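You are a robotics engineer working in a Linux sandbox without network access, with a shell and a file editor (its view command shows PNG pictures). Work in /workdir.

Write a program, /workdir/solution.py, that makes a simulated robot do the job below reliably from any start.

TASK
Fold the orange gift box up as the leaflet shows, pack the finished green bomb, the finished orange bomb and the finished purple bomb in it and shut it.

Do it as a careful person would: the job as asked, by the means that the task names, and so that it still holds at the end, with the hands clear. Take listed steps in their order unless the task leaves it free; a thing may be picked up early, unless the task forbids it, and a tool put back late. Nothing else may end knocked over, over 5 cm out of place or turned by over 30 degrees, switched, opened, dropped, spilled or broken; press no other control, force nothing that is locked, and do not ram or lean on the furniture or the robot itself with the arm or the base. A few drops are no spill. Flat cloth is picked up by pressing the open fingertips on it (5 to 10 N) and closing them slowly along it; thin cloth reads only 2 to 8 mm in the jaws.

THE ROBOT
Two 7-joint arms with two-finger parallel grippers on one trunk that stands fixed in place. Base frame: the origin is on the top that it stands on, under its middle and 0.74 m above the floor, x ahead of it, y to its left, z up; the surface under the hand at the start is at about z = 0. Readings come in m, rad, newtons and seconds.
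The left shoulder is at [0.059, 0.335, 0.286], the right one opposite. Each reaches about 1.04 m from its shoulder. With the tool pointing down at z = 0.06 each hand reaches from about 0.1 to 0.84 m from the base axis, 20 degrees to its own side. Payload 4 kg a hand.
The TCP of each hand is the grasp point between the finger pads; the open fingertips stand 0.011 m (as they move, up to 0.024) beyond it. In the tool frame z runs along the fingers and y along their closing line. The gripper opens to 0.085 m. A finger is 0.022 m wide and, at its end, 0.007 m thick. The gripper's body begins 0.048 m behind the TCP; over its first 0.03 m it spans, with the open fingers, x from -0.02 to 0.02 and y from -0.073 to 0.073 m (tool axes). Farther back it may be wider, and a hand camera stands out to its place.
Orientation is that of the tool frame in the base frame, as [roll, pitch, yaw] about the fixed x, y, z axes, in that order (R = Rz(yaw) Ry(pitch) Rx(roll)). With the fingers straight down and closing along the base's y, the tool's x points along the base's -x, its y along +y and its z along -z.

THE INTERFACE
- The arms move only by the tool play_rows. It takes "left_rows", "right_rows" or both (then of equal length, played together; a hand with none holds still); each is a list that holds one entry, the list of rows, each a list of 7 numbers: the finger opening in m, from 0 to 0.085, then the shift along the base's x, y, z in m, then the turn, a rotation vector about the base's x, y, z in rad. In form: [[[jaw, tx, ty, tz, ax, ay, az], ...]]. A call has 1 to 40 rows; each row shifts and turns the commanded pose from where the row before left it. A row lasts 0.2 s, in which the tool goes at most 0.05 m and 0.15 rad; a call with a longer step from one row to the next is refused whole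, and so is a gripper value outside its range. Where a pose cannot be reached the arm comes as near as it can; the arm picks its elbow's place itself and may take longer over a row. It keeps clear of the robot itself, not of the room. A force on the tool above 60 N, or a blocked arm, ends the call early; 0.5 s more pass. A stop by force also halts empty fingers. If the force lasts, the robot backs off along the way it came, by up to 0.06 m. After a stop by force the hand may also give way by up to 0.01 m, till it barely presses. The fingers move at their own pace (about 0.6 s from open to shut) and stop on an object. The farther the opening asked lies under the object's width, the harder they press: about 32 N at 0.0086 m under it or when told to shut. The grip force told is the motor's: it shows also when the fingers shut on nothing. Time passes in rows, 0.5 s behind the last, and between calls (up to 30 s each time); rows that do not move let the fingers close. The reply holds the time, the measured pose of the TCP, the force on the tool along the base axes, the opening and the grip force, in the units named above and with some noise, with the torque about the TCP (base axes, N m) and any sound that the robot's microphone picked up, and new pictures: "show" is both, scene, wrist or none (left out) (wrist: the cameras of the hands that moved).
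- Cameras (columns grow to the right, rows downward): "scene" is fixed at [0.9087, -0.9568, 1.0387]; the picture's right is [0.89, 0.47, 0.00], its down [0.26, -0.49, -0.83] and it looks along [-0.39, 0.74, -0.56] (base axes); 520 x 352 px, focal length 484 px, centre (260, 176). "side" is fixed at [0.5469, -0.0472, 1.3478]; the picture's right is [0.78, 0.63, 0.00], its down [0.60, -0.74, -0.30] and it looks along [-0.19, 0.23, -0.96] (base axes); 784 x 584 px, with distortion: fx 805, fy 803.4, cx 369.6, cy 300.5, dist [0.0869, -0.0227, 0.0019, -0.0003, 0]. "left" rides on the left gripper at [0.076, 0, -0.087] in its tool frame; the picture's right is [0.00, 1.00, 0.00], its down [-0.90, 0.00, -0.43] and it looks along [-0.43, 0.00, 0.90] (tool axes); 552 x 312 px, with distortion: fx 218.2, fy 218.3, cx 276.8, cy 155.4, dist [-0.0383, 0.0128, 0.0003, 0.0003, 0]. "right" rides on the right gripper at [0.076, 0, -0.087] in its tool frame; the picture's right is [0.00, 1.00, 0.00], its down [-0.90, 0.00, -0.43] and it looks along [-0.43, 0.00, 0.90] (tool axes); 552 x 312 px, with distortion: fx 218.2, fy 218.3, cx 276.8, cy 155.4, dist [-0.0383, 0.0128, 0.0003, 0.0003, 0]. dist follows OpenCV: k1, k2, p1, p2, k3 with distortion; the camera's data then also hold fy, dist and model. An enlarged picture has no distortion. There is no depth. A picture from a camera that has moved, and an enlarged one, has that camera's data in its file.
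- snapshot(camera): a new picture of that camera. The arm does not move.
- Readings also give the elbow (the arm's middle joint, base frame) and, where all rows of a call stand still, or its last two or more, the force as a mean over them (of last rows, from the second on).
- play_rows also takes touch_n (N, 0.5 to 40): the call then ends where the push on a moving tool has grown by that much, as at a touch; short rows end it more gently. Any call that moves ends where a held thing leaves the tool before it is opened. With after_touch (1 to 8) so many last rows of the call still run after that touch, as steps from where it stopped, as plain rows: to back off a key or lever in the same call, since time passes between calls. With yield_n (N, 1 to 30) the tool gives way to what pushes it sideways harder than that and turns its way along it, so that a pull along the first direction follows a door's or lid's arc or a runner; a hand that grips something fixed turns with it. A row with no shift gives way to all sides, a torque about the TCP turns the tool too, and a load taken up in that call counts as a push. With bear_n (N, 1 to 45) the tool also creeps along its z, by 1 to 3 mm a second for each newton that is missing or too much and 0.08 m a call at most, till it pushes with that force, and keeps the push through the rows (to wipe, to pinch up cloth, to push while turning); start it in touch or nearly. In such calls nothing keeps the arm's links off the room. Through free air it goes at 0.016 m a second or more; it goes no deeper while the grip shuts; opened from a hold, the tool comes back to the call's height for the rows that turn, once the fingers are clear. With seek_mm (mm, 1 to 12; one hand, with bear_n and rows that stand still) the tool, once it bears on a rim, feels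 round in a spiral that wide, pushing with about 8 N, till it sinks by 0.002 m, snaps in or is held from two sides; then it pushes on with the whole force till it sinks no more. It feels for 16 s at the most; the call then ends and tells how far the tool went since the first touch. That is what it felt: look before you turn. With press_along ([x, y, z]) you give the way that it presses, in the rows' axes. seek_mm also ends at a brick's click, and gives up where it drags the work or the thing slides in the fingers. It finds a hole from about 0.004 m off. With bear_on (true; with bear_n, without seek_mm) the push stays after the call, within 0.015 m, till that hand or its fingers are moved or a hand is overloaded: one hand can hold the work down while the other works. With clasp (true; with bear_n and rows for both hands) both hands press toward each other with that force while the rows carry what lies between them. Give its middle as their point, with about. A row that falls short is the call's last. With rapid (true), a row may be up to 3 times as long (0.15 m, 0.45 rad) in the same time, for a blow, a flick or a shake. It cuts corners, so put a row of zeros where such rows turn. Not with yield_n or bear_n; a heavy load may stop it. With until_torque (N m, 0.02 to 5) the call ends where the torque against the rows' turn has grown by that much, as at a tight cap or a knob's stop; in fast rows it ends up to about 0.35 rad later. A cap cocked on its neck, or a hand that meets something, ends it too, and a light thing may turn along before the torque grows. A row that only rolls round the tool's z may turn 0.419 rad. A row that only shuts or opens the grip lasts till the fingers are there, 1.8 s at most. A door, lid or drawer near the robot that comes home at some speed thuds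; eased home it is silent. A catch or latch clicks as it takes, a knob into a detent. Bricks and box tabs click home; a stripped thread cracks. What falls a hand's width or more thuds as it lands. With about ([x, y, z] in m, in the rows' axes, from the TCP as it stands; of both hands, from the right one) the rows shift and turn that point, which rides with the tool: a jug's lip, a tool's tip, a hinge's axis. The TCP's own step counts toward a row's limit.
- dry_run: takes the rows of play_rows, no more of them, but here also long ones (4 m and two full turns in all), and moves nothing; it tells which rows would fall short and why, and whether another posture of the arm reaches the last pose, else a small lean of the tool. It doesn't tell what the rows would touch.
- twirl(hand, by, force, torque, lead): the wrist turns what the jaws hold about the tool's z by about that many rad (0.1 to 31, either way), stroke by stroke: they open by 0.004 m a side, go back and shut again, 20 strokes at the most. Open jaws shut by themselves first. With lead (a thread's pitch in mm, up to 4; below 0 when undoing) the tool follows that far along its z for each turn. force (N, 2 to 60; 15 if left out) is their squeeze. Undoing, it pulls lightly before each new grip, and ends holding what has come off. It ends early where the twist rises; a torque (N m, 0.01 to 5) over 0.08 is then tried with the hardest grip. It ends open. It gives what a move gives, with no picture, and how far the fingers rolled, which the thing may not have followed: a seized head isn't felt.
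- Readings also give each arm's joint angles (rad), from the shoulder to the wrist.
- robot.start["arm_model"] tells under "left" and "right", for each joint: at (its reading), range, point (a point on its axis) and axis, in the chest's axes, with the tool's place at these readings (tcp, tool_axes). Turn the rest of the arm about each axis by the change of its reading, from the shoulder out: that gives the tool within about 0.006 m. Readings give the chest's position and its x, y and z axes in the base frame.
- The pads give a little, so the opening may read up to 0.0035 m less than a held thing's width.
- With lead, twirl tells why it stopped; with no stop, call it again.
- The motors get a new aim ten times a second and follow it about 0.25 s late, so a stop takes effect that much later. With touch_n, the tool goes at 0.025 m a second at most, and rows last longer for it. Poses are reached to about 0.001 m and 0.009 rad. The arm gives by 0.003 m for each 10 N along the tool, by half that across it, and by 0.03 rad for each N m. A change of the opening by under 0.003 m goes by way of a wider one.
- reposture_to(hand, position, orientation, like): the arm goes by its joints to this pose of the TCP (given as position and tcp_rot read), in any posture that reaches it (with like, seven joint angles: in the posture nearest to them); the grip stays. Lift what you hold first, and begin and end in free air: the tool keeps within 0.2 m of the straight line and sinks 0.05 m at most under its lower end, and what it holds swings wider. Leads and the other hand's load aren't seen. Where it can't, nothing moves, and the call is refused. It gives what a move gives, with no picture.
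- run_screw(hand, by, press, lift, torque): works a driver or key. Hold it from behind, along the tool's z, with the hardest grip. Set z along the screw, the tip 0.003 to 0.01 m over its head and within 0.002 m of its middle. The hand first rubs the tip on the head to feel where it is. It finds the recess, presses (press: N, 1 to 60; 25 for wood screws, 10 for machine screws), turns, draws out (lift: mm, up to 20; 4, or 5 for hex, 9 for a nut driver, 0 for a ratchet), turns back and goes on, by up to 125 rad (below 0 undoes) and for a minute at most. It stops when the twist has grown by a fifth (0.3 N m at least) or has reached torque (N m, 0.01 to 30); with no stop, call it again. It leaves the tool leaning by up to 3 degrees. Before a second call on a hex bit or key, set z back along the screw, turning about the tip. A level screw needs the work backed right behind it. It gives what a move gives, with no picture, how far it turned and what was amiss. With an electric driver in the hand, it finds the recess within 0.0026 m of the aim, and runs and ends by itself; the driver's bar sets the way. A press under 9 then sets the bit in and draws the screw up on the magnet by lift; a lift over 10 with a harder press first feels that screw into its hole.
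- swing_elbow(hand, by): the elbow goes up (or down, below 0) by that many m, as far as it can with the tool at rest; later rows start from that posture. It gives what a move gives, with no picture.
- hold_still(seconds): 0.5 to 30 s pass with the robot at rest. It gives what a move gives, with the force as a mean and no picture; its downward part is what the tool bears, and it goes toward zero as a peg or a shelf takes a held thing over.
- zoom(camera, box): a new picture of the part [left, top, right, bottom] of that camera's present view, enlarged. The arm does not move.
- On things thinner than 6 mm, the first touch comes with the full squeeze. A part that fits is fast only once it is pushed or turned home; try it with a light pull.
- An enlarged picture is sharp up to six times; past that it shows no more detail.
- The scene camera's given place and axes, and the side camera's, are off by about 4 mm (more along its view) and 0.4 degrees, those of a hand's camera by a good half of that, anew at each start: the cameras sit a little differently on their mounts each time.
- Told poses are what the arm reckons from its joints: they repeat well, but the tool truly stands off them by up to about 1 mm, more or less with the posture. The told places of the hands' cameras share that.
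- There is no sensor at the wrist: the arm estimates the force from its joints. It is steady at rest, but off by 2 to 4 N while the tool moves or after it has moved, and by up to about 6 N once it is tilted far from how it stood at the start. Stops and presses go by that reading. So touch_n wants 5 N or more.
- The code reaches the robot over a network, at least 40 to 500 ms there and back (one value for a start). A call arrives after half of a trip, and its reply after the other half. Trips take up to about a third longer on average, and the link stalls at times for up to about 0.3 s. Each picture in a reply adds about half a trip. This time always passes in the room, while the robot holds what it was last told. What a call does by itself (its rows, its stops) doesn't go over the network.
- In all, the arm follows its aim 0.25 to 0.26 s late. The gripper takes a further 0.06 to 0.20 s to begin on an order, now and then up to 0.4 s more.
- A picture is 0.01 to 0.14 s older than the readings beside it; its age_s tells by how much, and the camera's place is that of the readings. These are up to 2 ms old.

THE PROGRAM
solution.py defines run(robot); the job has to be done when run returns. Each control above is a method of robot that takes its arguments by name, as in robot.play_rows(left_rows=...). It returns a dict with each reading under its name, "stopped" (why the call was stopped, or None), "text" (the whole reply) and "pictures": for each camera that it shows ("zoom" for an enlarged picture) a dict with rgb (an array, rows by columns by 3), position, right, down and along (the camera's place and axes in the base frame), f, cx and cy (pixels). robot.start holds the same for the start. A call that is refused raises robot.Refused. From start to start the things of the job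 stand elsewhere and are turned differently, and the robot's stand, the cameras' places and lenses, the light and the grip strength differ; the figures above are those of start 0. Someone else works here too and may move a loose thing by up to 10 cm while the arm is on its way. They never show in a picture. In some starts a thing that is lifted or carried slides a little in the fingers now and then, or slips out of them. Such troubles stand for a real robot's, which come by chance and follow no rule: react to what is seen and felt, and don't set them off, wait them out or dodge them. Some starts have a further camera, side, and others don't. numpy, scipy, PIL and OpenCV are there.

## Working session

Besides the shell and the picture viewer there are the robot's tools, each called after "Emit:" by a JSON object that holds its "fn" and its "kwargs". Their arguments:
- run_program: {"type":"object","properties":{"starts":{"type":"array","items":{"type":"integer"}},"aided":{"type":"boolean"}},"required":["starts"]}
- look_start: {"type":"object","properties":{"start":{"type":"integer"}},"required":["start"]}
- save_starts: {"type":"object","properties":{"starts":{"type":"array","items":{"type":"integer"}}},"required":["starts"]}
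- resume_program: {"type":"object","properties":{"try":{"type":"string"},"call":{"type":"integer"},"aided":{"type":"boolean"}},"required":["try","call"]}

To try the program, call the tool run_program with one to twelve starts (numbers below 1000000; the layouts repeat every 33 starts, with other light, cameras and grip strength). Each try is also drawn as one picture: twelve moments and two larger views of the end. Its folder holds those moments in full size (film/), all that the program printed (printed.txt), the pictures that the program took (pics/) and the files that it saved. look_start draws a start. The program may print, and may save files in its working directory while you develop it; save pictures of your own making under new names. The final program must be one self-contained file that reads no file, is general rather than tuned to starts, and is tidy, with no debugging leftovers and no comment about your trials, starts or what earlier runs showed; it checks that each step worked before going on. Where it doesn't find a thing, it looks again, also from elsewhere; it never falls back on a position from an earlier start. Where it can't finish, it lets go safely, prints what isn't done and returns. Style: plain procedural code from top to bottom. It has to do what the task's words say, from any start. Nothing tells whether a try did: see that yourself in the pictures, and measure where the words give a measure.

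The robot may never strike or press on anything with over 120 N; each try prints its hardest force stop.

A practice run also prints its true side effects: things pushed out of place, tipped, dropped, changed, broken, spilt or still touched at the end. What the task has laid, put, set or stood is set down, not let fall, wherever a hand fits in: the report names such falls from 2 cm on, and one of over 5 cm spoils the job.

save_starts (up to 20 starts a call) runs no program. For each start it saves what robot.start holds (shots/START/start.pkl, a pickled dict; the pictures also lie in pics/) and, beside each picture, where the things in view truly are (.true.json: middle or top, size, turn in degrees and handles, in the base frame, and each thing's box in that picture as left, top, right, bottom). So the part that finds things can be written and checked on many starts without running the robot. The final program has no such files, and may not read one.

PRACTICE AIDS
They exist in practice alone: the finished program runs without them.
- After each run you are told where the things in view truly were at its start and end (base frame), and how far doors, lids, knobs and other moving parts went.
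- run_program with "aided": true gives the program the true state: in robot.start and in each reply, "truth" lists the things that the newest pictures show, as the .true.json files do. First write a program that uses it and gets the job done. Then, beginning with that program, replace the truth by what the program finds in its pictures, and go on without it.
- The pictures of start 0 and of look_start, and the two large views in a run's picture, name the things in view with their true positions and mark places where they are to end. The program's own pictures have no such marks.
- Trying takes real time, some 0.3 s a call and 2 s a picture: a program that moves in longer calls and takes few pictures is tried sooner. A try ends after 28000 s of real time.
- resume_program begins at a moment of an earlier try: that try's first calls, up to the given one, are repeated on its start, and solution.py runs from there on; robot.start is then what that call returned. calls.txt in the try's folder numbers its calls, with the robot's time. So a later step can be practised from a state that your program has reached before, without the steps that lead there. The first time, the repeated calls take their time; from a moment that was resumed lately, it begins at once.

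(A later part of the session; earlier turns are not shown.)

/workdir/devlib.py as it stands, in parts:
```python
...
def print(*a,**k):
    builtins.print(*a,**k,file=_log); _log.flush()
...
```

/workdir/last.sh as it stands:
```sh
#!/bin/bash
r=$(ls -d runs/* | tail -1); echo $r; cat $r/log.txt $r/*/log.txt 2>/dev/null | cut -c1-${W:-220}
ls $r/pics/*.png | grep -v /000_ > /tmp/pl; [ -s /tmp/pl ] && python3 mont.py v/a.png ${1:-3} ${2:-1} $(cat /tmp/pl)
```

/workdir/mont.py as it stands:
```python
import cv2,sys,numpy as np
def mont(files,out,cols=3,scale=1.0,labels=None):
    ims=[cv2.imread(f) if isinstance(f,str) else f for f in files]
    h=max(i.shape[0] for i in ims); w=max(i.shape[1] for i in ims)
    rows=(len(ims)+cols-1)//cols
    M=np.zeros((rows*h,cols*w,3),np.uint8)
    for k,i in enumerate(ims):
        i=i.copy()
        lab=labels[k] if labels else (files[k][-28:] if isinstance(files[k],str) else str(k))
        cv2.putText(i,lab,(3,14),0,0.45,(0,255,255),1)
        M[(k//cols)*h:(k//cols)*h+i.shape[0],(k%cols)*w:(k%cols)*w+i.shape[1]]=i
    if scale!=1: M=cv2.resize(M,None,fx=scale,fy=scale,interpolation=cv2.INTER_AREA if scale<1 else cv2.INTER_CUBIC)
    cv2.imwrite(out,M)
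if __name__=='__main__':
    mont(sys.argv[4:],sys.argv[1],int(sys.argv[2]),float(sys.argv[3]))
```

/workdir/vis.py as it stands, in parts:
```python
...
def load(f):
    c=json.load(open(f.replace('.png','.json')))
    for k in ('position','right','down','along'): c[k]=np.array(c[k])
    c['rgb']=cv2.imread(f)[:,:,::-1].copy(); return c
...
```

Emit:
{"fn": "run_program", "kwargs": {"starts": [7], "aided": true}}

```text
start 7: the program ran to its end; ended at 140 s after 36 calls; force stops 0; side effects: giftbox is still touched; picture: runs/012_start7/film.png
truly, at the start (base frame, m): orange gift box middle [0.344, -0.185, 0.001], turned 91.0 degrees; finished green bomb middle [0.198, 0.213, 0.038], turned -178.0 degrees; orange gift box inside top [0.34, -0.185, 0.003], turned 91.0 degrees; finished orange bomb middle [0.185, 0.124, 0.038], turned 160.0 degrees; finished purple bomb middle [0.173, 0.035, 0.038], turned 177.0 degrees; orange gift box front wall middle [0.429, -0.184, 0.001], turned to 0.0 degrees (shut 90.0, open 0.0); orange gift box left front ear middle [0.429, -0.311, 0.001], turned to -0.0 degrees (shut 90.0, open 0.0); orange gift box left outer wall middle [0.346, -0.327, 0.001], turned to -0.0 degrees (shut 90.0, open 0.0); orange gift box back wall middle [0.258, -0.187, 0.001], turned to -0.0 degrees (shut 90.0, open 0.0); orange gift box right front ear middle [0.426, -0.057, 0.001], turned to -0.0 degrees (shut 90.0, open 0.0); orange gift box left wall top middle [0.346, -0.364, 0.001], turned to -0.0 degrees (shut 90.0, open 0.0); orange gift box left back ear middle [0.262, -0.313, 0.001], turned to 0.0 degrees (shut 90.0, open 0.0); orange gift box right outer wall middle [0.342, -0.044, 0.001], turned to -0.0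 degrees (shut 90.0, open 0.0); orange gift box right inner wall middle [0.341, 0.029, 0.001], turned to -0.0 degrees (shut 90.0, open 0.0); orange gift box left inner wall middle [0.347, -0.4, 0.001], turned to -0.0 degrees (shut 90.0, open 0.0); orange gift box right wall top middle [0.341, -0.007, 0.001], turned to -0.0 degrees (shut 90.0, open 0.0)
truly, at the end (base frame, m): orange gift box middle [0.345, -0.189, 0.001], turned 91.0 degrees; finished green bomb middle [0.198, 0.213, 0.038], turned -178.0 degrees; orange gift box inside top [0.341, -0.189, 0.003], turned 91.0 degrees; finished orange bomb middle [0.185, 0.124, 0.038], turned 160.0 degrees; finished purple bomb middle [0.173, 0.035, 0.038], turned 177.0 degrees; orange gift box back wall middle [0.26, -0.191, 0.001], turned to 0.0 degrees (shut 90.0, open 0.0); orange gift box front wall middle [0.404, -0.188, 0.034], turned to 77.5 degrees (shut 90.0, open 0.0); orange gift box left front ear middle [0.406, -0.315, 0.033], turned to -1.0 degrees (shut 90.0, open 0.0); orange gift box left back ear middle [0.263, -0.317, 0.001], turned to 0.1 degrees (shut 90.0, open 0.0); orange gift box left outer wall middle [0.348, -0.331, 0.001], turned to 0.0 degrees (shut 90.0, open 0.0); orange gift box lid middle [0.176, -0.192, 0.001], turned to -0.0 degrees (shut 90.0, open 0.0); orange gift box right back ear middle [0.26, -0.064, 0.001], turned to 0.1 degrees (shut 90.0, open 0.0); orange gift box right outer wall middle [0.343, -0.048, 0.001], turned to 0.0 degrees (shut 90.0, open 0.0); orange gift box right front ear middle [0.402, -0.062, 0.033], turned to -1.0 degrees (shut 90.0, open 0.0); orange gift box left wall top middle [0.348, -0.368, 0.001], turned to -0.0 degrees (shut 90.0, open 0.0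); orange gift box left lid wing middle [0.178, -0.314, 0.001], turned to -0.0 degrees (shut 90.0, open 0.0)
truly, parts that move: orange gift box front wall turns from 90 (shut) to 0 (open) degrees: 0 at the start, 0 to 142.7 on the way, 77.5 at the end; orange gift box left front ear turns from 90 (shut) to 0 (open) degrees: -0 at the start, -11.2 to -0 on the way, -1 at the end; orange gift box left outer wall turns from 90 (shut) to 0 (open) degrees: -0 at the start, -0 to -0 on the way, 0 at the end; orange gift box back wall turns from 90 (shut) to 0 (open) degrees: -0 at the start, -0 to -0 on the way, 0 at the end; orange gift box right front ear turns from 90 (shut) to 0 (open) degrees: -0 at the start, -11.2 to -0 on the way, -1 at the end; orange gift box left wall top turns from 90 (shut) to 0 (open) degrees: -0 at the start, -0 to -0 on the way, -0 at the end; orange gift box left back ear turns from 90 (shut) to 0 (open) degrees: 0 at the start, 0 to 0.1 on the way, 0.1 at the end; orange gift box right outer wall turns from 90 (shut) to 0 (open) degrees: -0 at the start, -0 to -0 on the way, 0 at the end
```

```bash
cd /workdir; ./last.sh 3 1.1
```

```text
runs/012_start7
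view -1.8830273012146983 [0.6347 0.5271 0.6484]
POSE 0 [0.3998, -0.199, 0.1008] [3.142, 0.002, 1.26]
POSE 1 [0.3998, -0.199, 0.1008] [3.142, 0.002, 1.26]
POSE 2 [0.4, -0.1995, 0.1003] [-3.138, -0.002, -0.307]
STOP stopped in row 7 (left hand): the force on the tool changed by as much
press [-25.9  20.5   7. ] [-7.0, 11.6, 36.8] box [0.344, -0.186, 0.001] 91.0 t0 
STOP stopped in row 12 (right hand): the force on the tool changed by as mu
touchR [ -44.2 -124.5   -0.3] [-0.8, -1.2, 0.8] box [0.344, -0.186, 0.001] 91.0 t0 
 push [ -44.7 -119.5   -0.4] [8.5, 0.5, 3.3] box [0.344, -0.186, 0.001] 91.0 t0 
lift30 [ -45.  -111.4   32.1] [7.3, -1.4, -1.1] box [0.344, -0.186, 0.001] 91.0 t0 FW=28
lift45 [ -45.1 -102.5   45.4] [8.0, -2.4, 2.2] box [0.344, -0.187, 0.001] 91.0 t0 FW=42
 rel [ -45.1 -128.8   20.3] [-1.9, 0.6, -1.6] box [0.344, -0.187, 0.001] 91.0 t0 FW=18
fold60 [-45.1 -89.4  45.4] [5.7, -2.1, 1.7] box [0.344, -0.187, 0.001] 91.0 t0 FW=57
 back [ -45.1 -125.3   30.1] [-1.7, -0.6, -1.1] box [0.344, -0.187, 0.001] 91.0 t0 FW=26
fold75 [-44.8 -71.   52.3] [3.5, 0.1, 0.5] box [0.344, -0.187, 0.001] 91.0 t0 FW=74
 back [ -44.7 -125.9   29.7] [-1.8, -0.8, -1.7] box [0.344, -0.187, 0.001] 91.0 t0 FW=35
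fold90 [-45.2 -52.9  53.4] [2.5, -0.3, -0.5] box [0.344, -0.187, 0.001] 91.0 t0 FW=90
 back [ -45.2 -125.3   29.6] [-1.7, -0.5, -1.7] box [0.344, -0.187, 0.001] 91.0 t0 FW=44
fold100 [-45.  -44.6  54.5] [2.4, -2.7, 1.1] box [0.345, -0.188, 0.001] 91.0 t0 FW=99
 back [ -44.9 -125.9   29.4] [-2.8, -0.4, 0.1] box [0.345, -0.188, 0.001] 91.0 t0 FW=49
fold110 [-44.8 -35.4  52.6] [2.7, -0.2, 0.2] box [0.345, -0.188, 0.001] 91.0 t0 FW=108
 back [ -44.8 -125.8   29.8] [-1.5, -0.1, 0.1] box [0.345, -0.188, 0.001] 91.0 t0 FW=55
fold120 [-44.6 -26.5  48.7] [3.6, 0.3, 0.4] box [0.345, -0.188, 0.001] 91.0 t0 FW=119
 back [ -45.6 -125.5   29.2] [-2.2, -1.1, 0.9] box [0.345, -0.188, 0.001] 91.0 t0 FW=60
fold130 [-44.5 -18.2  43.6] [2.7, -1.4, 1.0] box [0.345, -0.188, 0.001] 91.0 t0 FW=129
 back [ -45.5 -125.9   29.3] [-0.6, -1.8, -0.2] box [0.345, -0.188, 0.001] 91.0 t0 FW=66
fold140 [-44.6 -12.7  38.1] [2.9, -1.5, 5.5] box [0.345, -0.188, 0.001] 91.0 t0 FW=138 LFE=-2 RFE=-2
 back [ -45.2 -125.5   29.6] [-1.3, -0.5, -0.6] box [0.345, -0.188, 0.001] 91.0 t0 FW=72 LFE=-1 RFE=-1
fold150 [-44.7  -9.8  34. ] [5.8, -2.9, 8.3] box [0.345, -0.188, 0.001] 91.0 t0 FW=143 LFE=-11 RFE=-11
 back [ -44.9 -125.1   29.2] [-1.3, -0.6, 0.6] box [0.345, -0.188, 0.001] 91.0 t0 FW=78 LFE=-1 RFE=-1
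wait15 [ -45.  -125.4   29.4] [-1.0, -1.1, 0.3] box [0.345, -0.189, 0.001] 91.0 t0 FW=78 LFE=-1 RFE=-1
wait45 [ -45.  -125.4   29.4] [-0.7, -1.2, 0.4] box [0.345, -0.189, 0.001] 91.0 t0 FW=78 LFE=-1 RFE=-1
```

```bash
cd /workdir && ls && cat devlib.py && cat e3.py && cat mk.sh last.sh
```

```text
devlib.py
e1.py
e2.py
e3.py
last.sh
lay.py
mk.sh
mont.py
pics
runs
shots
show_true.py
solution.py
start0
t.py
true_poses.json
v
vis.py
import numpy as np, cv2, json, pickle, time
from scipy.spatial.transform import Rotation as Rot
np.set_printoptions(precision=4,suppress=True,linewidth=200)
HANDS=('left','right')
def rz(a): return Rot.from_rotvec([0,0,a]).as_matrix()
def rv(v): return Rot.from_rotvec(v).as_matrix()
def down(yaw): # yaw: direction of tool x
    c,s=np.cos(yaw),np.sin(yaw)
    return np.array([[c,s,0],[s,-c,0],[0,0,-1.]])
class Dev:
    def __init__(s,robot):
        s.r=robot; s.last=robot.start; s.truth={}
        s.sync(); s.note(robot.start)
    def meas(s,h):
        return np.array(s.last[h+'_position']),Rot.from_euler('xyz',s.last[h+'_tcp_rot']).as_matrix()
    def sync(s,hands=HANDS):
        if not hasattr(s,'p'): s.p={};s.R={};s.j={}
        for h in hands:
            s.p[h],s.R[h]=s.meas(h)
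            if h not in s.j: s.j[h]=min(.085,max(0,s.last[h+'_finger_gap']))
    def note(s,r):
        if 'left_position' in r: s.last=r
        t=r.get('truth')
        if t:
            if isinstance(t,dict): t=t.get('things',t)
            for x in t: s.truth[x['name'].replace('orange gift box ','')]=x
        return r
    def angles(s):
        return {k:v['now'] for k,v in s.truth.items() if 'now' in v}
    def path(s,keys,step=.04,rstep=.12,**kw):
        """keys: list of dict hand->(p,R,jaw) (None keeps), optional 'n'"""
        hands=[h for h in HANDS if any(h in k for k in keys)]
        rows={h:[] for h in hands}
        for k in keys:
            n=k.get('n',1); d={}
            for h in hands:
                p,R,j=k.get(h,(None,None,None))
                p=s.p[h] if p is None else np.array(p,float); R=s.R[h] if R is None else R; j=s.j[h] if j is None else j
                w=Rot.from_matrix(R@s.R[h].T).as_rotvec(); dp=p-s.p[h]
                n=max(n,int(np.ceil(np.linalg.norm(dp)/k.get('step',step)-1e-6)),int(np.ceil(np.linalg.norm(w)/rstep-1e-6)))
                d[h]=(dp,w,s.j[h],j); s.p[h],s.R[h],s.j[h]=p,R,j
            for h in hands:
                dp,w,j0,j1=d[h]
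                rows[h]+=[[float(j0+(j1-j0)*(i+1)/n),*map(float,dp/n),*map(float,w/n)] for i in range(n)]
        N=len(rows[hands[0]])
        for i in range(0,N,40):
            a={h+'_rows':[[[min(.085,max(0,q[0]))]+q[1:] for q in rows[h][i:i+40]]] for h in hands}
            k2=dict(kw)
            if i+40<N: k2.pop('show',None)
            r=s.note(s.r.play_rows(**a,**k2))
            if r['stopped']:
                print('STOP',r['stopped'][:70]); s.sync(hands); break
        return r
    def go(s,h,p=None,R=None,j=None,n=1,**kw):
        return s.path([{h:(p,R,j),'n':n}],**kw)
    def snap(s,cam):
        return s.note(s.r.snapshot(camera=cam))
    def zoom_at(s,cam,c,P,half):
        P=np.array(P)-c['position']; z=P@c['along']
        u=c['cx']+c['f']*(P@c['right'])/z; v=c['cy']+c['f']*(P@c['down'])/z
        H,W=c['rgb'].shape[:2]; a=half*c['f']/z; b=a*H/W
        return s.note(s.r.zoom(camera=cam,box=[int(max(0,u-a)),int(max(0,v-b)),int(min(W,u+a)),int(min(H,v+b))]))
    def st(s,h):
        l=s.last
        return f"t={l['clock']} p={np.array(l[h+'_position'])} err={(s.meas(h)[0]-s.p[h])*1000} F={l[h+'_contact_force']} gap={l[h+'_finger_gap']} grip={l[h+'_grip_force']}"
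class Box:
    def __init__(s,x,y,yaw): s.o=np.array([x,y,0.]); s.yaw=yaw; s.R=rz(yaw)
    def P(s,X,Y,Z): return s.o+s.R@np.array([X,Y,Z])/1000
    def inv(s,p): return s.R.T@(np.array(p)-s.o)*1000
    def ori(s,yaw,tx=0,ty=0):
        "tool x towards yaw (deg, box frame); hand body leans to +X by tx and to +Y by ty degrees"
        return s.R@rv(np.radians([-ty,tx,0]))@down(np.radians(yaw))
    def tip(s,X,Y,Z,R,j=0.,ext=.024): return (s.P(X,Y,Z)-R[:,2]*ext,R,j)
def brief(d,names=None):
    a=d.angles(); b=d.truth['orange gift box']
    ab=lambda k:''.join(w[0] for w in k.split()).upper()
    return f"box {b['centre']} {b['yaw']} t{b['tilt']} "+' '.join(f'{ab(k)}={v:.0f}' for k,v in sorted(a.items()) if abs(v)>.5)
import builtins
_log=open('log.txt','w')
def print(*a,**k):
    builtins.print(*a,**k,file=_log); _log.flush()
def ext(g): return .024-(np.sqrt(.057**2-.005**2)-np.sqrt(.057**2-(g/2-.005)**2))
def at(P,R,j,y=0.,back=0.,x=0.):
    "pose with the tool point (x,y,ext-back) at P"
    return (P-R@np.array([x,y,ext(j)-back]),R,j)
def run(robot):
    d=Dev(robot); b=Box(.344,-.1855,np.radians(91))
    def tp(h): 
        p,R=d.meas(h); return b.inv(p+R@[-.011 if h=='right' else 0,0,.024]).round(1)
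    def rep(t,h='right'): print(t,tp(h),d.last[h+'_contact_force'],brief(d))
    cs=robot.start['pictures']['scene']
    # hand portraits
    P=np.array([.40,-.2,.1]); v=P-cs['position']; a=np.arctan2(v[1],v[0]); print('view',a,cs['position'])
    for k,(yaw,j) in enumerate(((a+np.pi,0.),(a+np.pi,.085),(a+np.pi/2,0.))):
        d.path([{'right':(P,down(yaw),j),'left':([.35,.3,.3],None,None)},{'right':(None,None,None),'n':4}])
        d.zoom_at('scene',cs,P+[0,0,.11],.23); print('POSE',k,d.last['right_position'],d.last['right_tcp_rot'])
    d.zoom_at('scene',cs,P+[0,0,.02],.09)
    RL=b.ori(0,25,15); X=-45
    O=lambda f:b.ori(-90,0,-f)
    C=lambda X,Y,Z,f=0:{'right':at(b.P(X,Y,Z),O(f),0,x=-.011)}
    d.path([{'left':b.tip(X+60,35,150,RL),**C(X,-130,100)},{'left':b.tip(X+20,20,15,RL),**C(X,-125,15)}])
    d.path([{'left':b.tip(X+20,20,-10,RL),'step':.002}],touch_n=6)
    d.note(robot.play_rows(left_rows=[[[0]*7]*6],bear_n=35,bear_on=True,press_along=[0,0,-1])); rep('press','left')
    d.path([{**C(X,-125,-10,-2),'step':.002}],touch_n=6); rep('touchR')
    z0=tp('right')[2]
    A=lambda a,r,f=0,dz=0:C(X,-51-r*np.cos(np.radians(a)),z0+dz+r*np.sin(np.radians(a)),f)
    d.path([{**C(X,-124,z0-3,-2),'n':2},{**C(X,-113,z0-3,-2),'n':4}]); rep(' push')
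    d.path([A(a,62) for a in range(2,31,2)]); rep('lift30')
    d.zoom_at('scene',cs,b.P(X,-105,35),.05)
    d.path([A(a,62) for a in range(32,46,2)]); rep('lift45')
    d.path([A(a,62) for a in range(44,19,-3)]+[A(18,70),A(15,80)]); rep(' rel')
    for top in (60,75,90,100,110,120,130,140,150):
        a0=d.angles()['front wall']
        if a0<8: 
            d.path([C(X,-130,5,-2),{**C(X,-124,z0-3,-2),'n':2},{**C(X,-113,z0-3,-2),'n':4}]+[A(a,62) for a in range(2,top+1,2)]); rep(f'lift{top}')
            d.path([A(a,62) for a in range(top,top-30,-3)]+[A(top-32,70),A(top-35,80)]); rep(' rel'); continue
        def Q(a):
            c,s=np.cos(np.radians(a)),np.sin(np.radians(a))
            if a<=90: return C(X,-51-68*c-1.2*s,max(3,68*s-14))
            return C(X,-51-54*c-1.2*s,1.2+54*s-1.2*c)
        ks=[Q(a) for a in np.arange(a0,top+.1,(top-a0)/12)]
        d.path([C(X,-130,max(3,68*np.sin(np.radians(a0))-14))]+ks); rep(f'fold{top}')
        d.path(ks[::-1]+[C(X,-125,30)]); rep(' back')
    d.note(robot.hold_still(seconds=15)); rep('wait15')
    d.note(robot.hold_still(seconds=30)); rep('wait45')
#!/bin/bash
cat devlib.py "$@" > solution.py
#!/bin/bash
r=$(ls -d runs/* | tail -1); echo $r; cat $r/log.txt $r/*/log.txt 2>/dev/null | cut -c1-${W:-220}
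ls $r/pics/*.png | grep -v /000_ > /tmp/pl; [ -s /tmp/pl ] && python3 mont.py v/a.png ${1:-3} ${2:-1} $(cat /tmp/pl)
```

View /workdir/v/a.png

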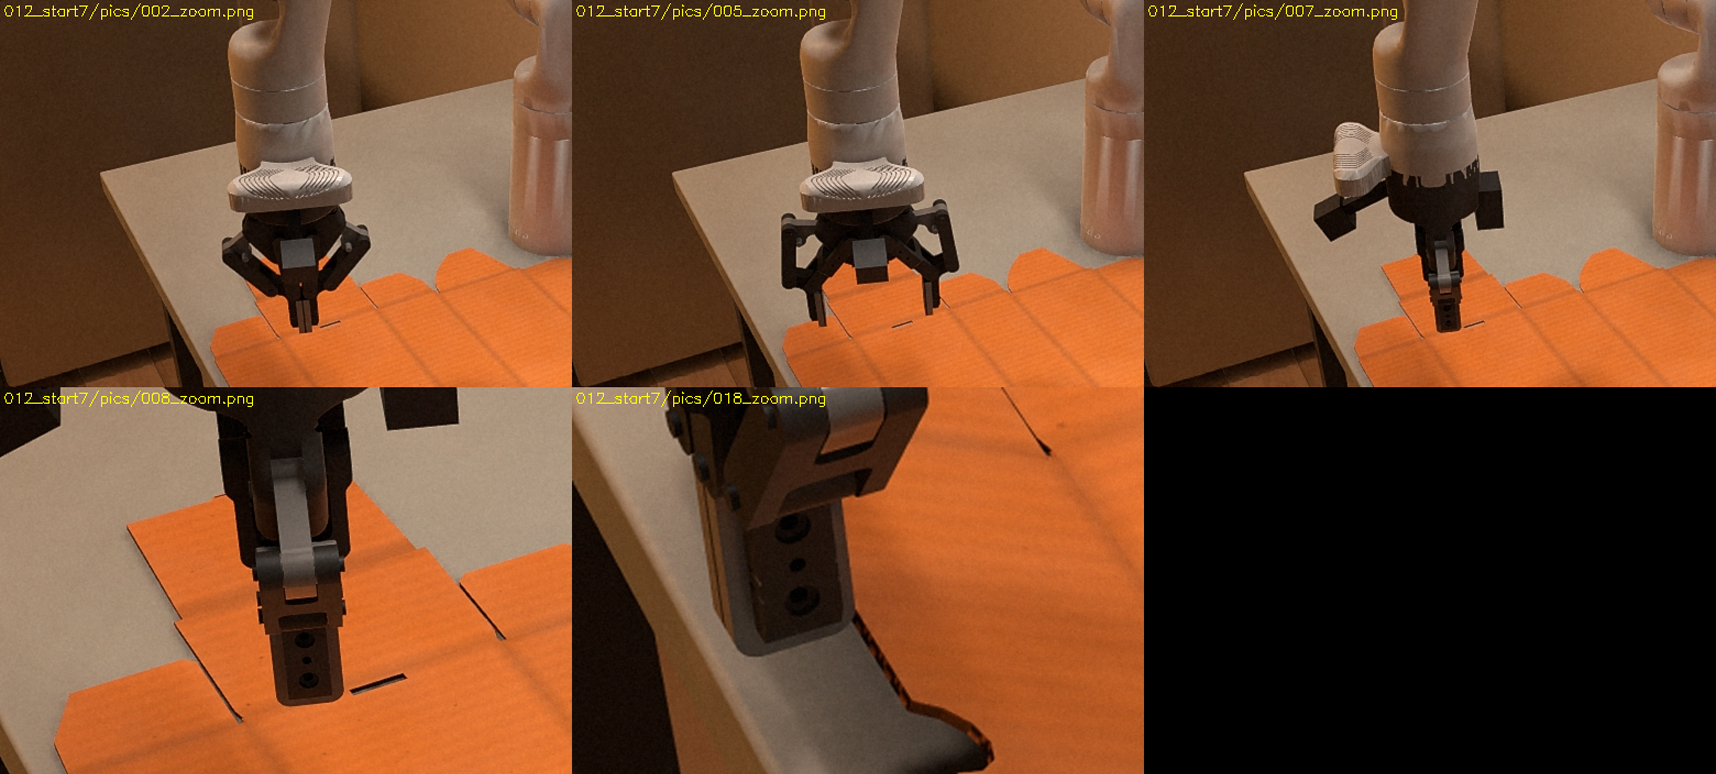

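View /workdir/start0/pics/000_side.png

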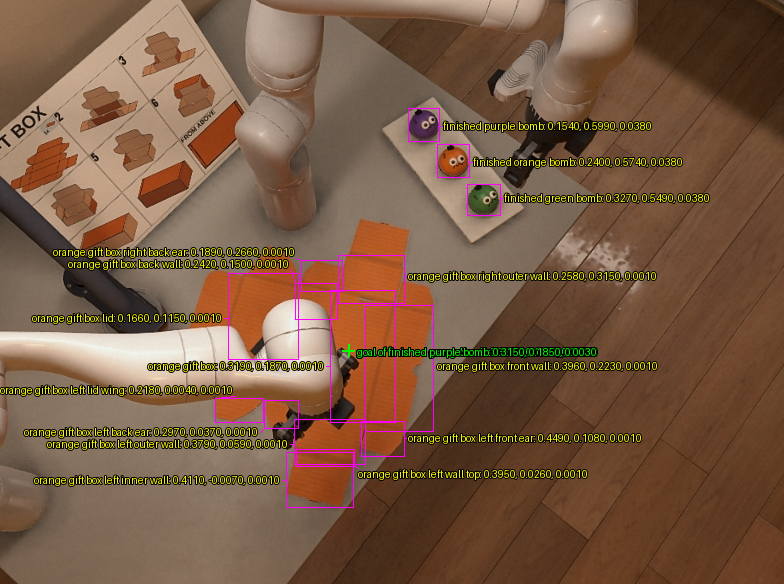

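```bash
cd /workdir && ls -lt v | head -40; ls runs; ls runs/001*/pics; cat vis.py; cat mont.py; python3 -c "
import json
t=json.load(open('shots/7/pics/000_side.true.json')) if False else None
"; ls shots/7 shots/7/pics
```

```text
total 6372
-rw-r--r-- 1 agent agent 1582237 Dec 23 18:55 a.png
-rw-r--r-- 1 agent agent 1795235 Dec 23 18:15 rect_raw.png
-rw-r--r-- 1 agent agent 3139624 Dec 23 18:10 b.png
003_start0
004_start5
005_start7
006_start7
007_start7
008_start7
009_start7
010_start7
011_start7
012_start7
import numpy as np, cv2, json, glob
def load(f):
    c=json.load(open(f.replace('.png','.json')))
    for k in ('position','right','down','along'): c[k]=np.array(c[k])
    c['rgb']=cv2.imread(f)[:,:,::-1].copy(); return c
def proj(c,P):
    P=np.asarray(P)-c['position']; z=P@c['along']
    x=P@c['right']/z; y=P@c['down']/z
    if 'dist' in c:
        k1,k2,p1,p2,k3=c['dist']; r=x*x+y*y; s=1+k1*r+k2*r*r+k3*r**3
        x,y=x*s+2*p1*x*y+p2*(r+2*x*x),y*s+p1*(r+2*y*y)+2*p2*x*y
    return np.stack([c['cx']+c['f']*x,c['cy']+c.get('fy',c['f'])*y],-1)
def rect(c,o,yaw,xr,yr,res,z=0.0025):
    X,Y=np.meshgrid(np.arange(xr[0],xr[1],res),np.arange(yr[1],yr[0],-res))
    cs,sn=np.cos(yaw),np.sin(yaw)
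    P=np.stack([o[0]+cs*X-sn*Y,o[1]+sn*X+cs*Y,np.full_like(X,z)],-1)
    uv=proj(c,P).astype(np.float32)-.5
    return cv2.remap(c['rgb'],uv[...,0],uv[...,1],cv2.INTER_CUBIC)
import cv2,sys,numpy as np
def mont(files,out,cols=3,scale=1.0,labels=None):
    ims=[cv2.imread(f) if isinstance(f,str) else f for f in files]
    h=max(i.shape[0] for i in ims); w=max(i.shape[1] for i in ims)
    rows=(len(ims)+cols-1)//cols
    M=np.zeros((rows*h,cols*w,3),np.uint8)
    for k,i in enumerate(ims):
        i=i.copy()
        lab=labels[k] if labels else (files[k][-28:] if isinstance(files[k],str) else str(k))
        cv2.putText(i,lab,(3,14),0,0.45,(0,255,255),1)
        M[(k//cols)*h:(k//cols)*h+i.shape[0],(k%cols)*w:(k%cols)*w+i.shape[1]]=i
    if scale!=1: M=cv2.resize(M,None,fx=scale,fy=scale,interpolation=cv2.INTER_AREA if scale<1 else cv2.INTER_CUBIC)
    cv2.imwrite(out,M)
if __name__=='__main__':
    mont(sys.argv[4:],sys.argv[1],int(sys.argv[2]),float(sys.argv[3]))
shots/7:
pics
start.pkl

shots/7/pics:
000_left.json
000_left.png
000_left.true.json
000_right.json
000_right.png
000_right.true.json
000_scene.json
000_scene.png
000_scene.true.json
000_side.json
000_side.png
000_side.true.jsonls: cannot access 'runs/001*/pics': No such file or directory
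```

```bash
cd /workdir && ls runs/003*/pics runs/004*/pics; python3 - <<'E'
import json
t=json.load(open('shots/7/pics/000_side.true.json'))
t=t if isinstance(t,list) else t.get('things',t)
for x in t: print(json.dumps(x)[:420])
E
```

```text
runs/003_start0/pics:
000_left.json
000_left.png
000_right.json
000_right.png
000_scene.json
000_scene.png
000_side.json
000_side.png
001_zoom.json
001_zoom.png
002_zoom.json
002_zoom.png
003_zoom.json
003_zoom.png
004_zoom.json
004_zoom.png
005_zoom.json
005_zoom.png
006_zoom.json
006_zoom.png

runs/004_start5/pics:
000_left.json
000_left.png
000_right.json
000_right.png
000_scene.json
000_scene.png
000_side.json
000_side.png
002_side.json
002_side.png
003_zoom.json
003_zoom.png
004_zoom.json
004_zoom.png
005_zoom.json
005_zoom.png
007_zoom.json
007_zoom.png
008_zoom.json
008_zoom.png
009_zoom.json
009_zoom.png
010_zoom.json
010_zoom.png
011_zoom.json
011_zoom.png
012_zoom.json
012_zoom.png
013_zoom.json
013_zoom.png
014_right.json
014_right.png
016_right.json
016_right.png
{"name": "orange gift box", "centre": [0.344, -0.185, 0.001], "size": [0.214, 0.102, 0.002], "yaw": 91.0, "tilt": 0, "foot_top_z": [0.0, 0.003], "box": [434, 219, 555, 349]}
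{"name": "finished green bomb", "centre": [0.198, 0.213, 0.038], "size": [0.056, 0.056, 0.052], "yaw": -178.0, "tilt": 0, "foot_top_z": [0.012, 0.064], "box": [274, 138, 307, 171]}
{"name": "orange gift box inside", "top": [0.34, -0.185, 0.003], "size": [0.172, 0.076], "yaw": 91.0}
{"name": "finished orange bomb", "centre": [0.185, 0.124, 0.038], "size": [0.056, 0.056, 0.052], "yaw": 160.0, "tilt": 0, "foot_top_z": [0.012, 0.064], "box": [300, 183, 333, 215]}
{"name": "finished purple bomb", "centre": [0.173, 0.035, 0.038], "size": [0.056, 0.056, 0.052], "yaw": 177.0, "tilt": 0, "foot_top_z": [0.012, 0.064], "box": [326, 227, 358, 259]}
{"name": "orange gift box front wall", "centre": [0.429, -0.184, 0.001], "moves": "turns", "axis": [0.01, -1.0, 0.0], "pivot": [0.395, -0.185, 0.001], "now": 0.0, "shut_open": [90.0, 0.0], "box": [479, 196, 570, 311]}
{"name": "orange gift box left front ear", "centre": [0.429, -0.311, 0.001], "handles": [[0.426, -0.328, 0.001]], "moves": "turns", "axis": [-1.0, -0.01, 0.0], "pivot": [0.431, -0.288, 0.001], "now": -0.0, "shut_open": [90.0, 0.0], "box": [555, 288, 594, 330]}
{"name": "orange gift box left outer wall", "centre": [0.346, -0.327, 0.001], "moves": "turns", "axis": [-1.0, -0.01, 0.0], "pivot": [0.345, -0.292, 0.001], "now": -0.0, "shut_open": [90.0, 0.0], "box": [510, 312, 581, 380]}
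{"name": "orange gift box back wall", "centre": [0.258, -0.187, 0.001], "moves": "turns", "axis": [-0.01, 1.0, 0.0], "pivot": [0.292, -0.186, 0.001], "now": -0.0, "shut_open": [90.0, 0.0], "box": [404, 257, 509, 372]}
{"name": "orange gift box right front ear", "centre": [0.426, -0.057, 0.001], "handles": [[0.422, -0.041, 0.001]], "moves": "turns", "axis": [1.0, 0.01, 0.0], "pivot": [0.428, -0.08, 0.001], "now": -0.0, "shut_open": [90.0, 0.0], "box": [464, 183, 508, 219]}
{"name": "orange gift box left wall top", "centre": [0.346, -0.364, 0.001], "moves": "turns", "axis": [-1.0, -0.01, 0.0], "pivot": [0.346, -0.361, 0.001], "now": -0.0, "shut_open": [90.0, 0.0], "box": [537, 344, 582, 381]}
{"name": "orange gift box left back ear", "centre": [0.262, -0.313, 0.001], "handles": [[0.266, -0.33, 0.001]], "moves": "turns", "axis": [-1.0, -0.01, 0.0], "pivot": [0.259, -0.291, 0.001], "now": 0.0, "shut_open": [90.0, 0.0], "box": [479, 348, 523, 386]}
{"name": "orange gift box right outer wall", "centre": [0.342, -0.044, 0.001], "moves": "turns", "axis": [1.0, 0.01, 0.0], "pivot": [0.342, -0.078, 0.001], "now": -0.0, "shut_open": [90.0, 0.0], "box": [409, 189, 478, 255]}
{"name": "orange gift box right inner wall", "centre": [0.341, 0.029, 0.001], "handles": [[0.34, 0.056, 0.001]], "moves": "turns", "axis": [1.0, 0.01, 0.0], "pivot": [0.341, -0.004, 0.001], "now": -0.0, "shut_open": [90.0, 0.0], "box": [387, 161, 450, 222]}
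{"name": "orange gift box left inner wall", "centre": [0.347, -0.4, 0.001], "handles": [[0.347, -0.426, 0.001]], "moves": "turns", "axis": [-1.0, -0.01, 0.0], "pivot": [0.346, -0.367, 0.001], "now": -0.0, "shut_open": [90.0, 0.0], "box": [537, 346, 605, 410]}
{"name": "orange gift box right wall top", "centre": [0.341, -0.007, 0.001], "moves": "turns", "axis": [1.0, 0.01, 0.0], "pivot": [0.341, -0.01, 0.001], "now": -0.0, "shut_open": [90.0, 0.0], "box": [409, 188, 452, 224]}
```

```bash
cd /workdir && python3 mont.py v/b.png 3 1 runs/004_start5/pics/00[345789]_zoom.png runs/004_start5/pics/01[012]_zoom.png
```

```text
(no output)
```

View /workdir/v/b.png

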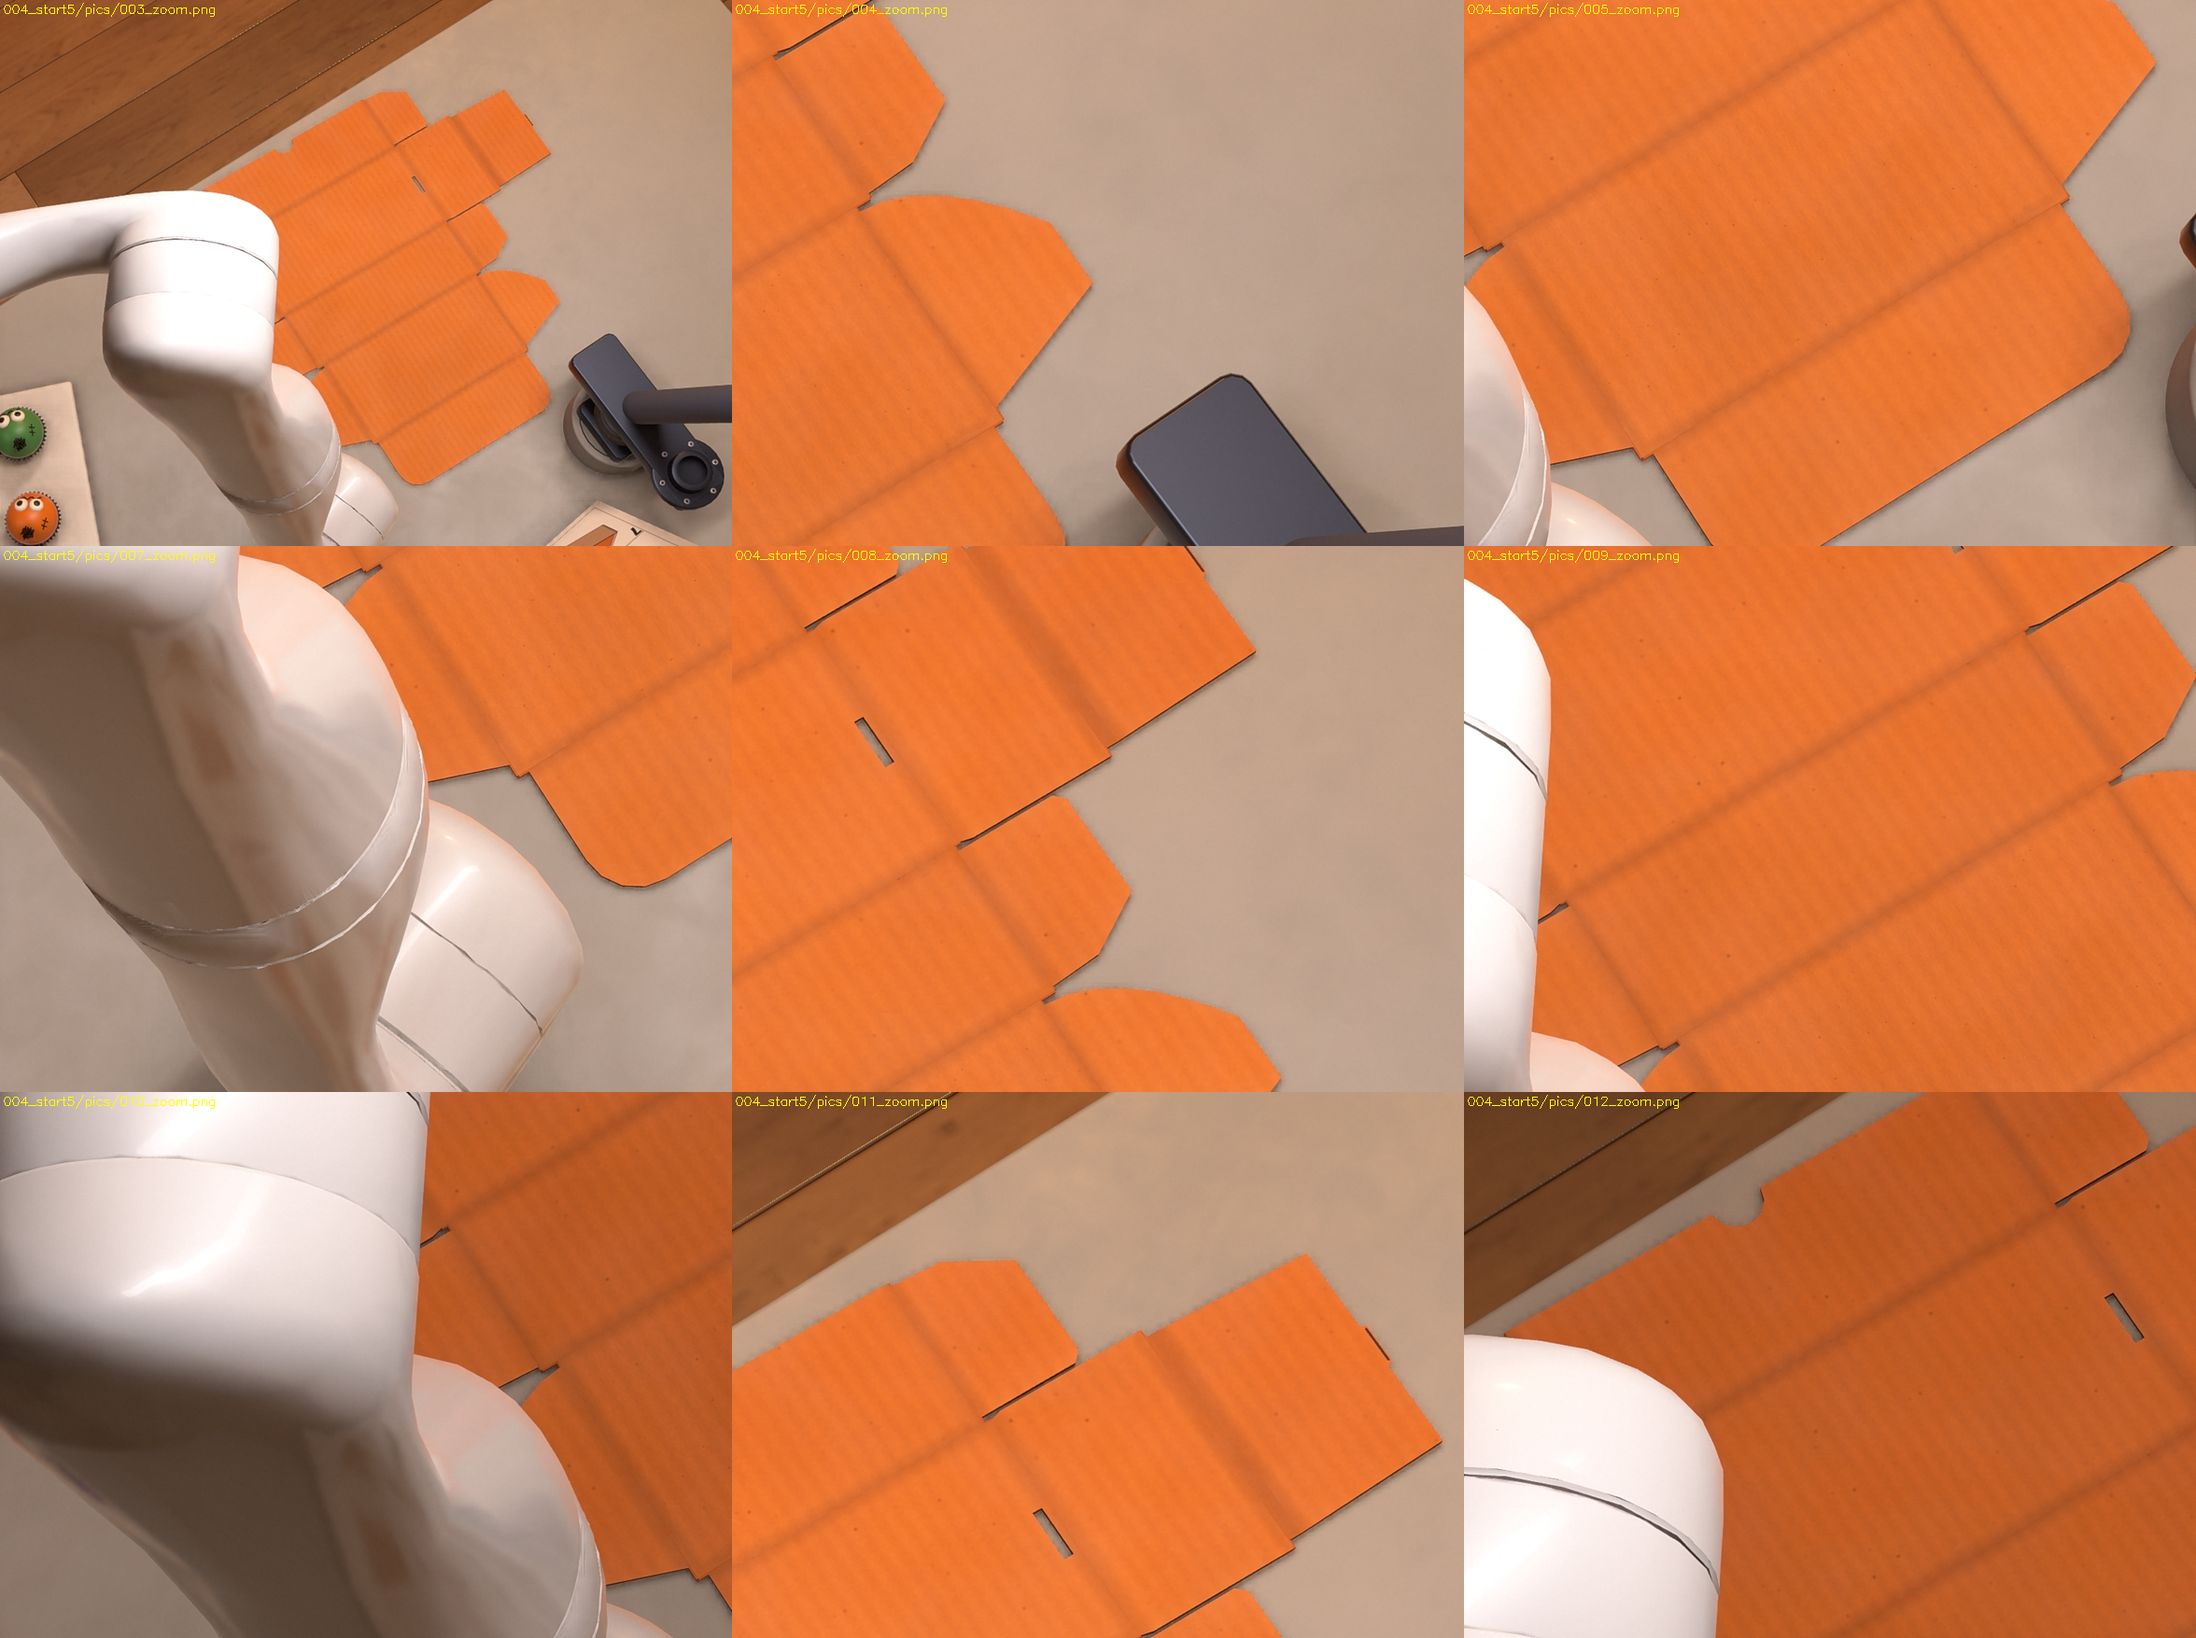

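```bash
cd /workdir && python3 mont.py v/b.png 3 .7 runs/003_start0/pics/00[1-6]_zoom.png
```

```text
(no output)
```

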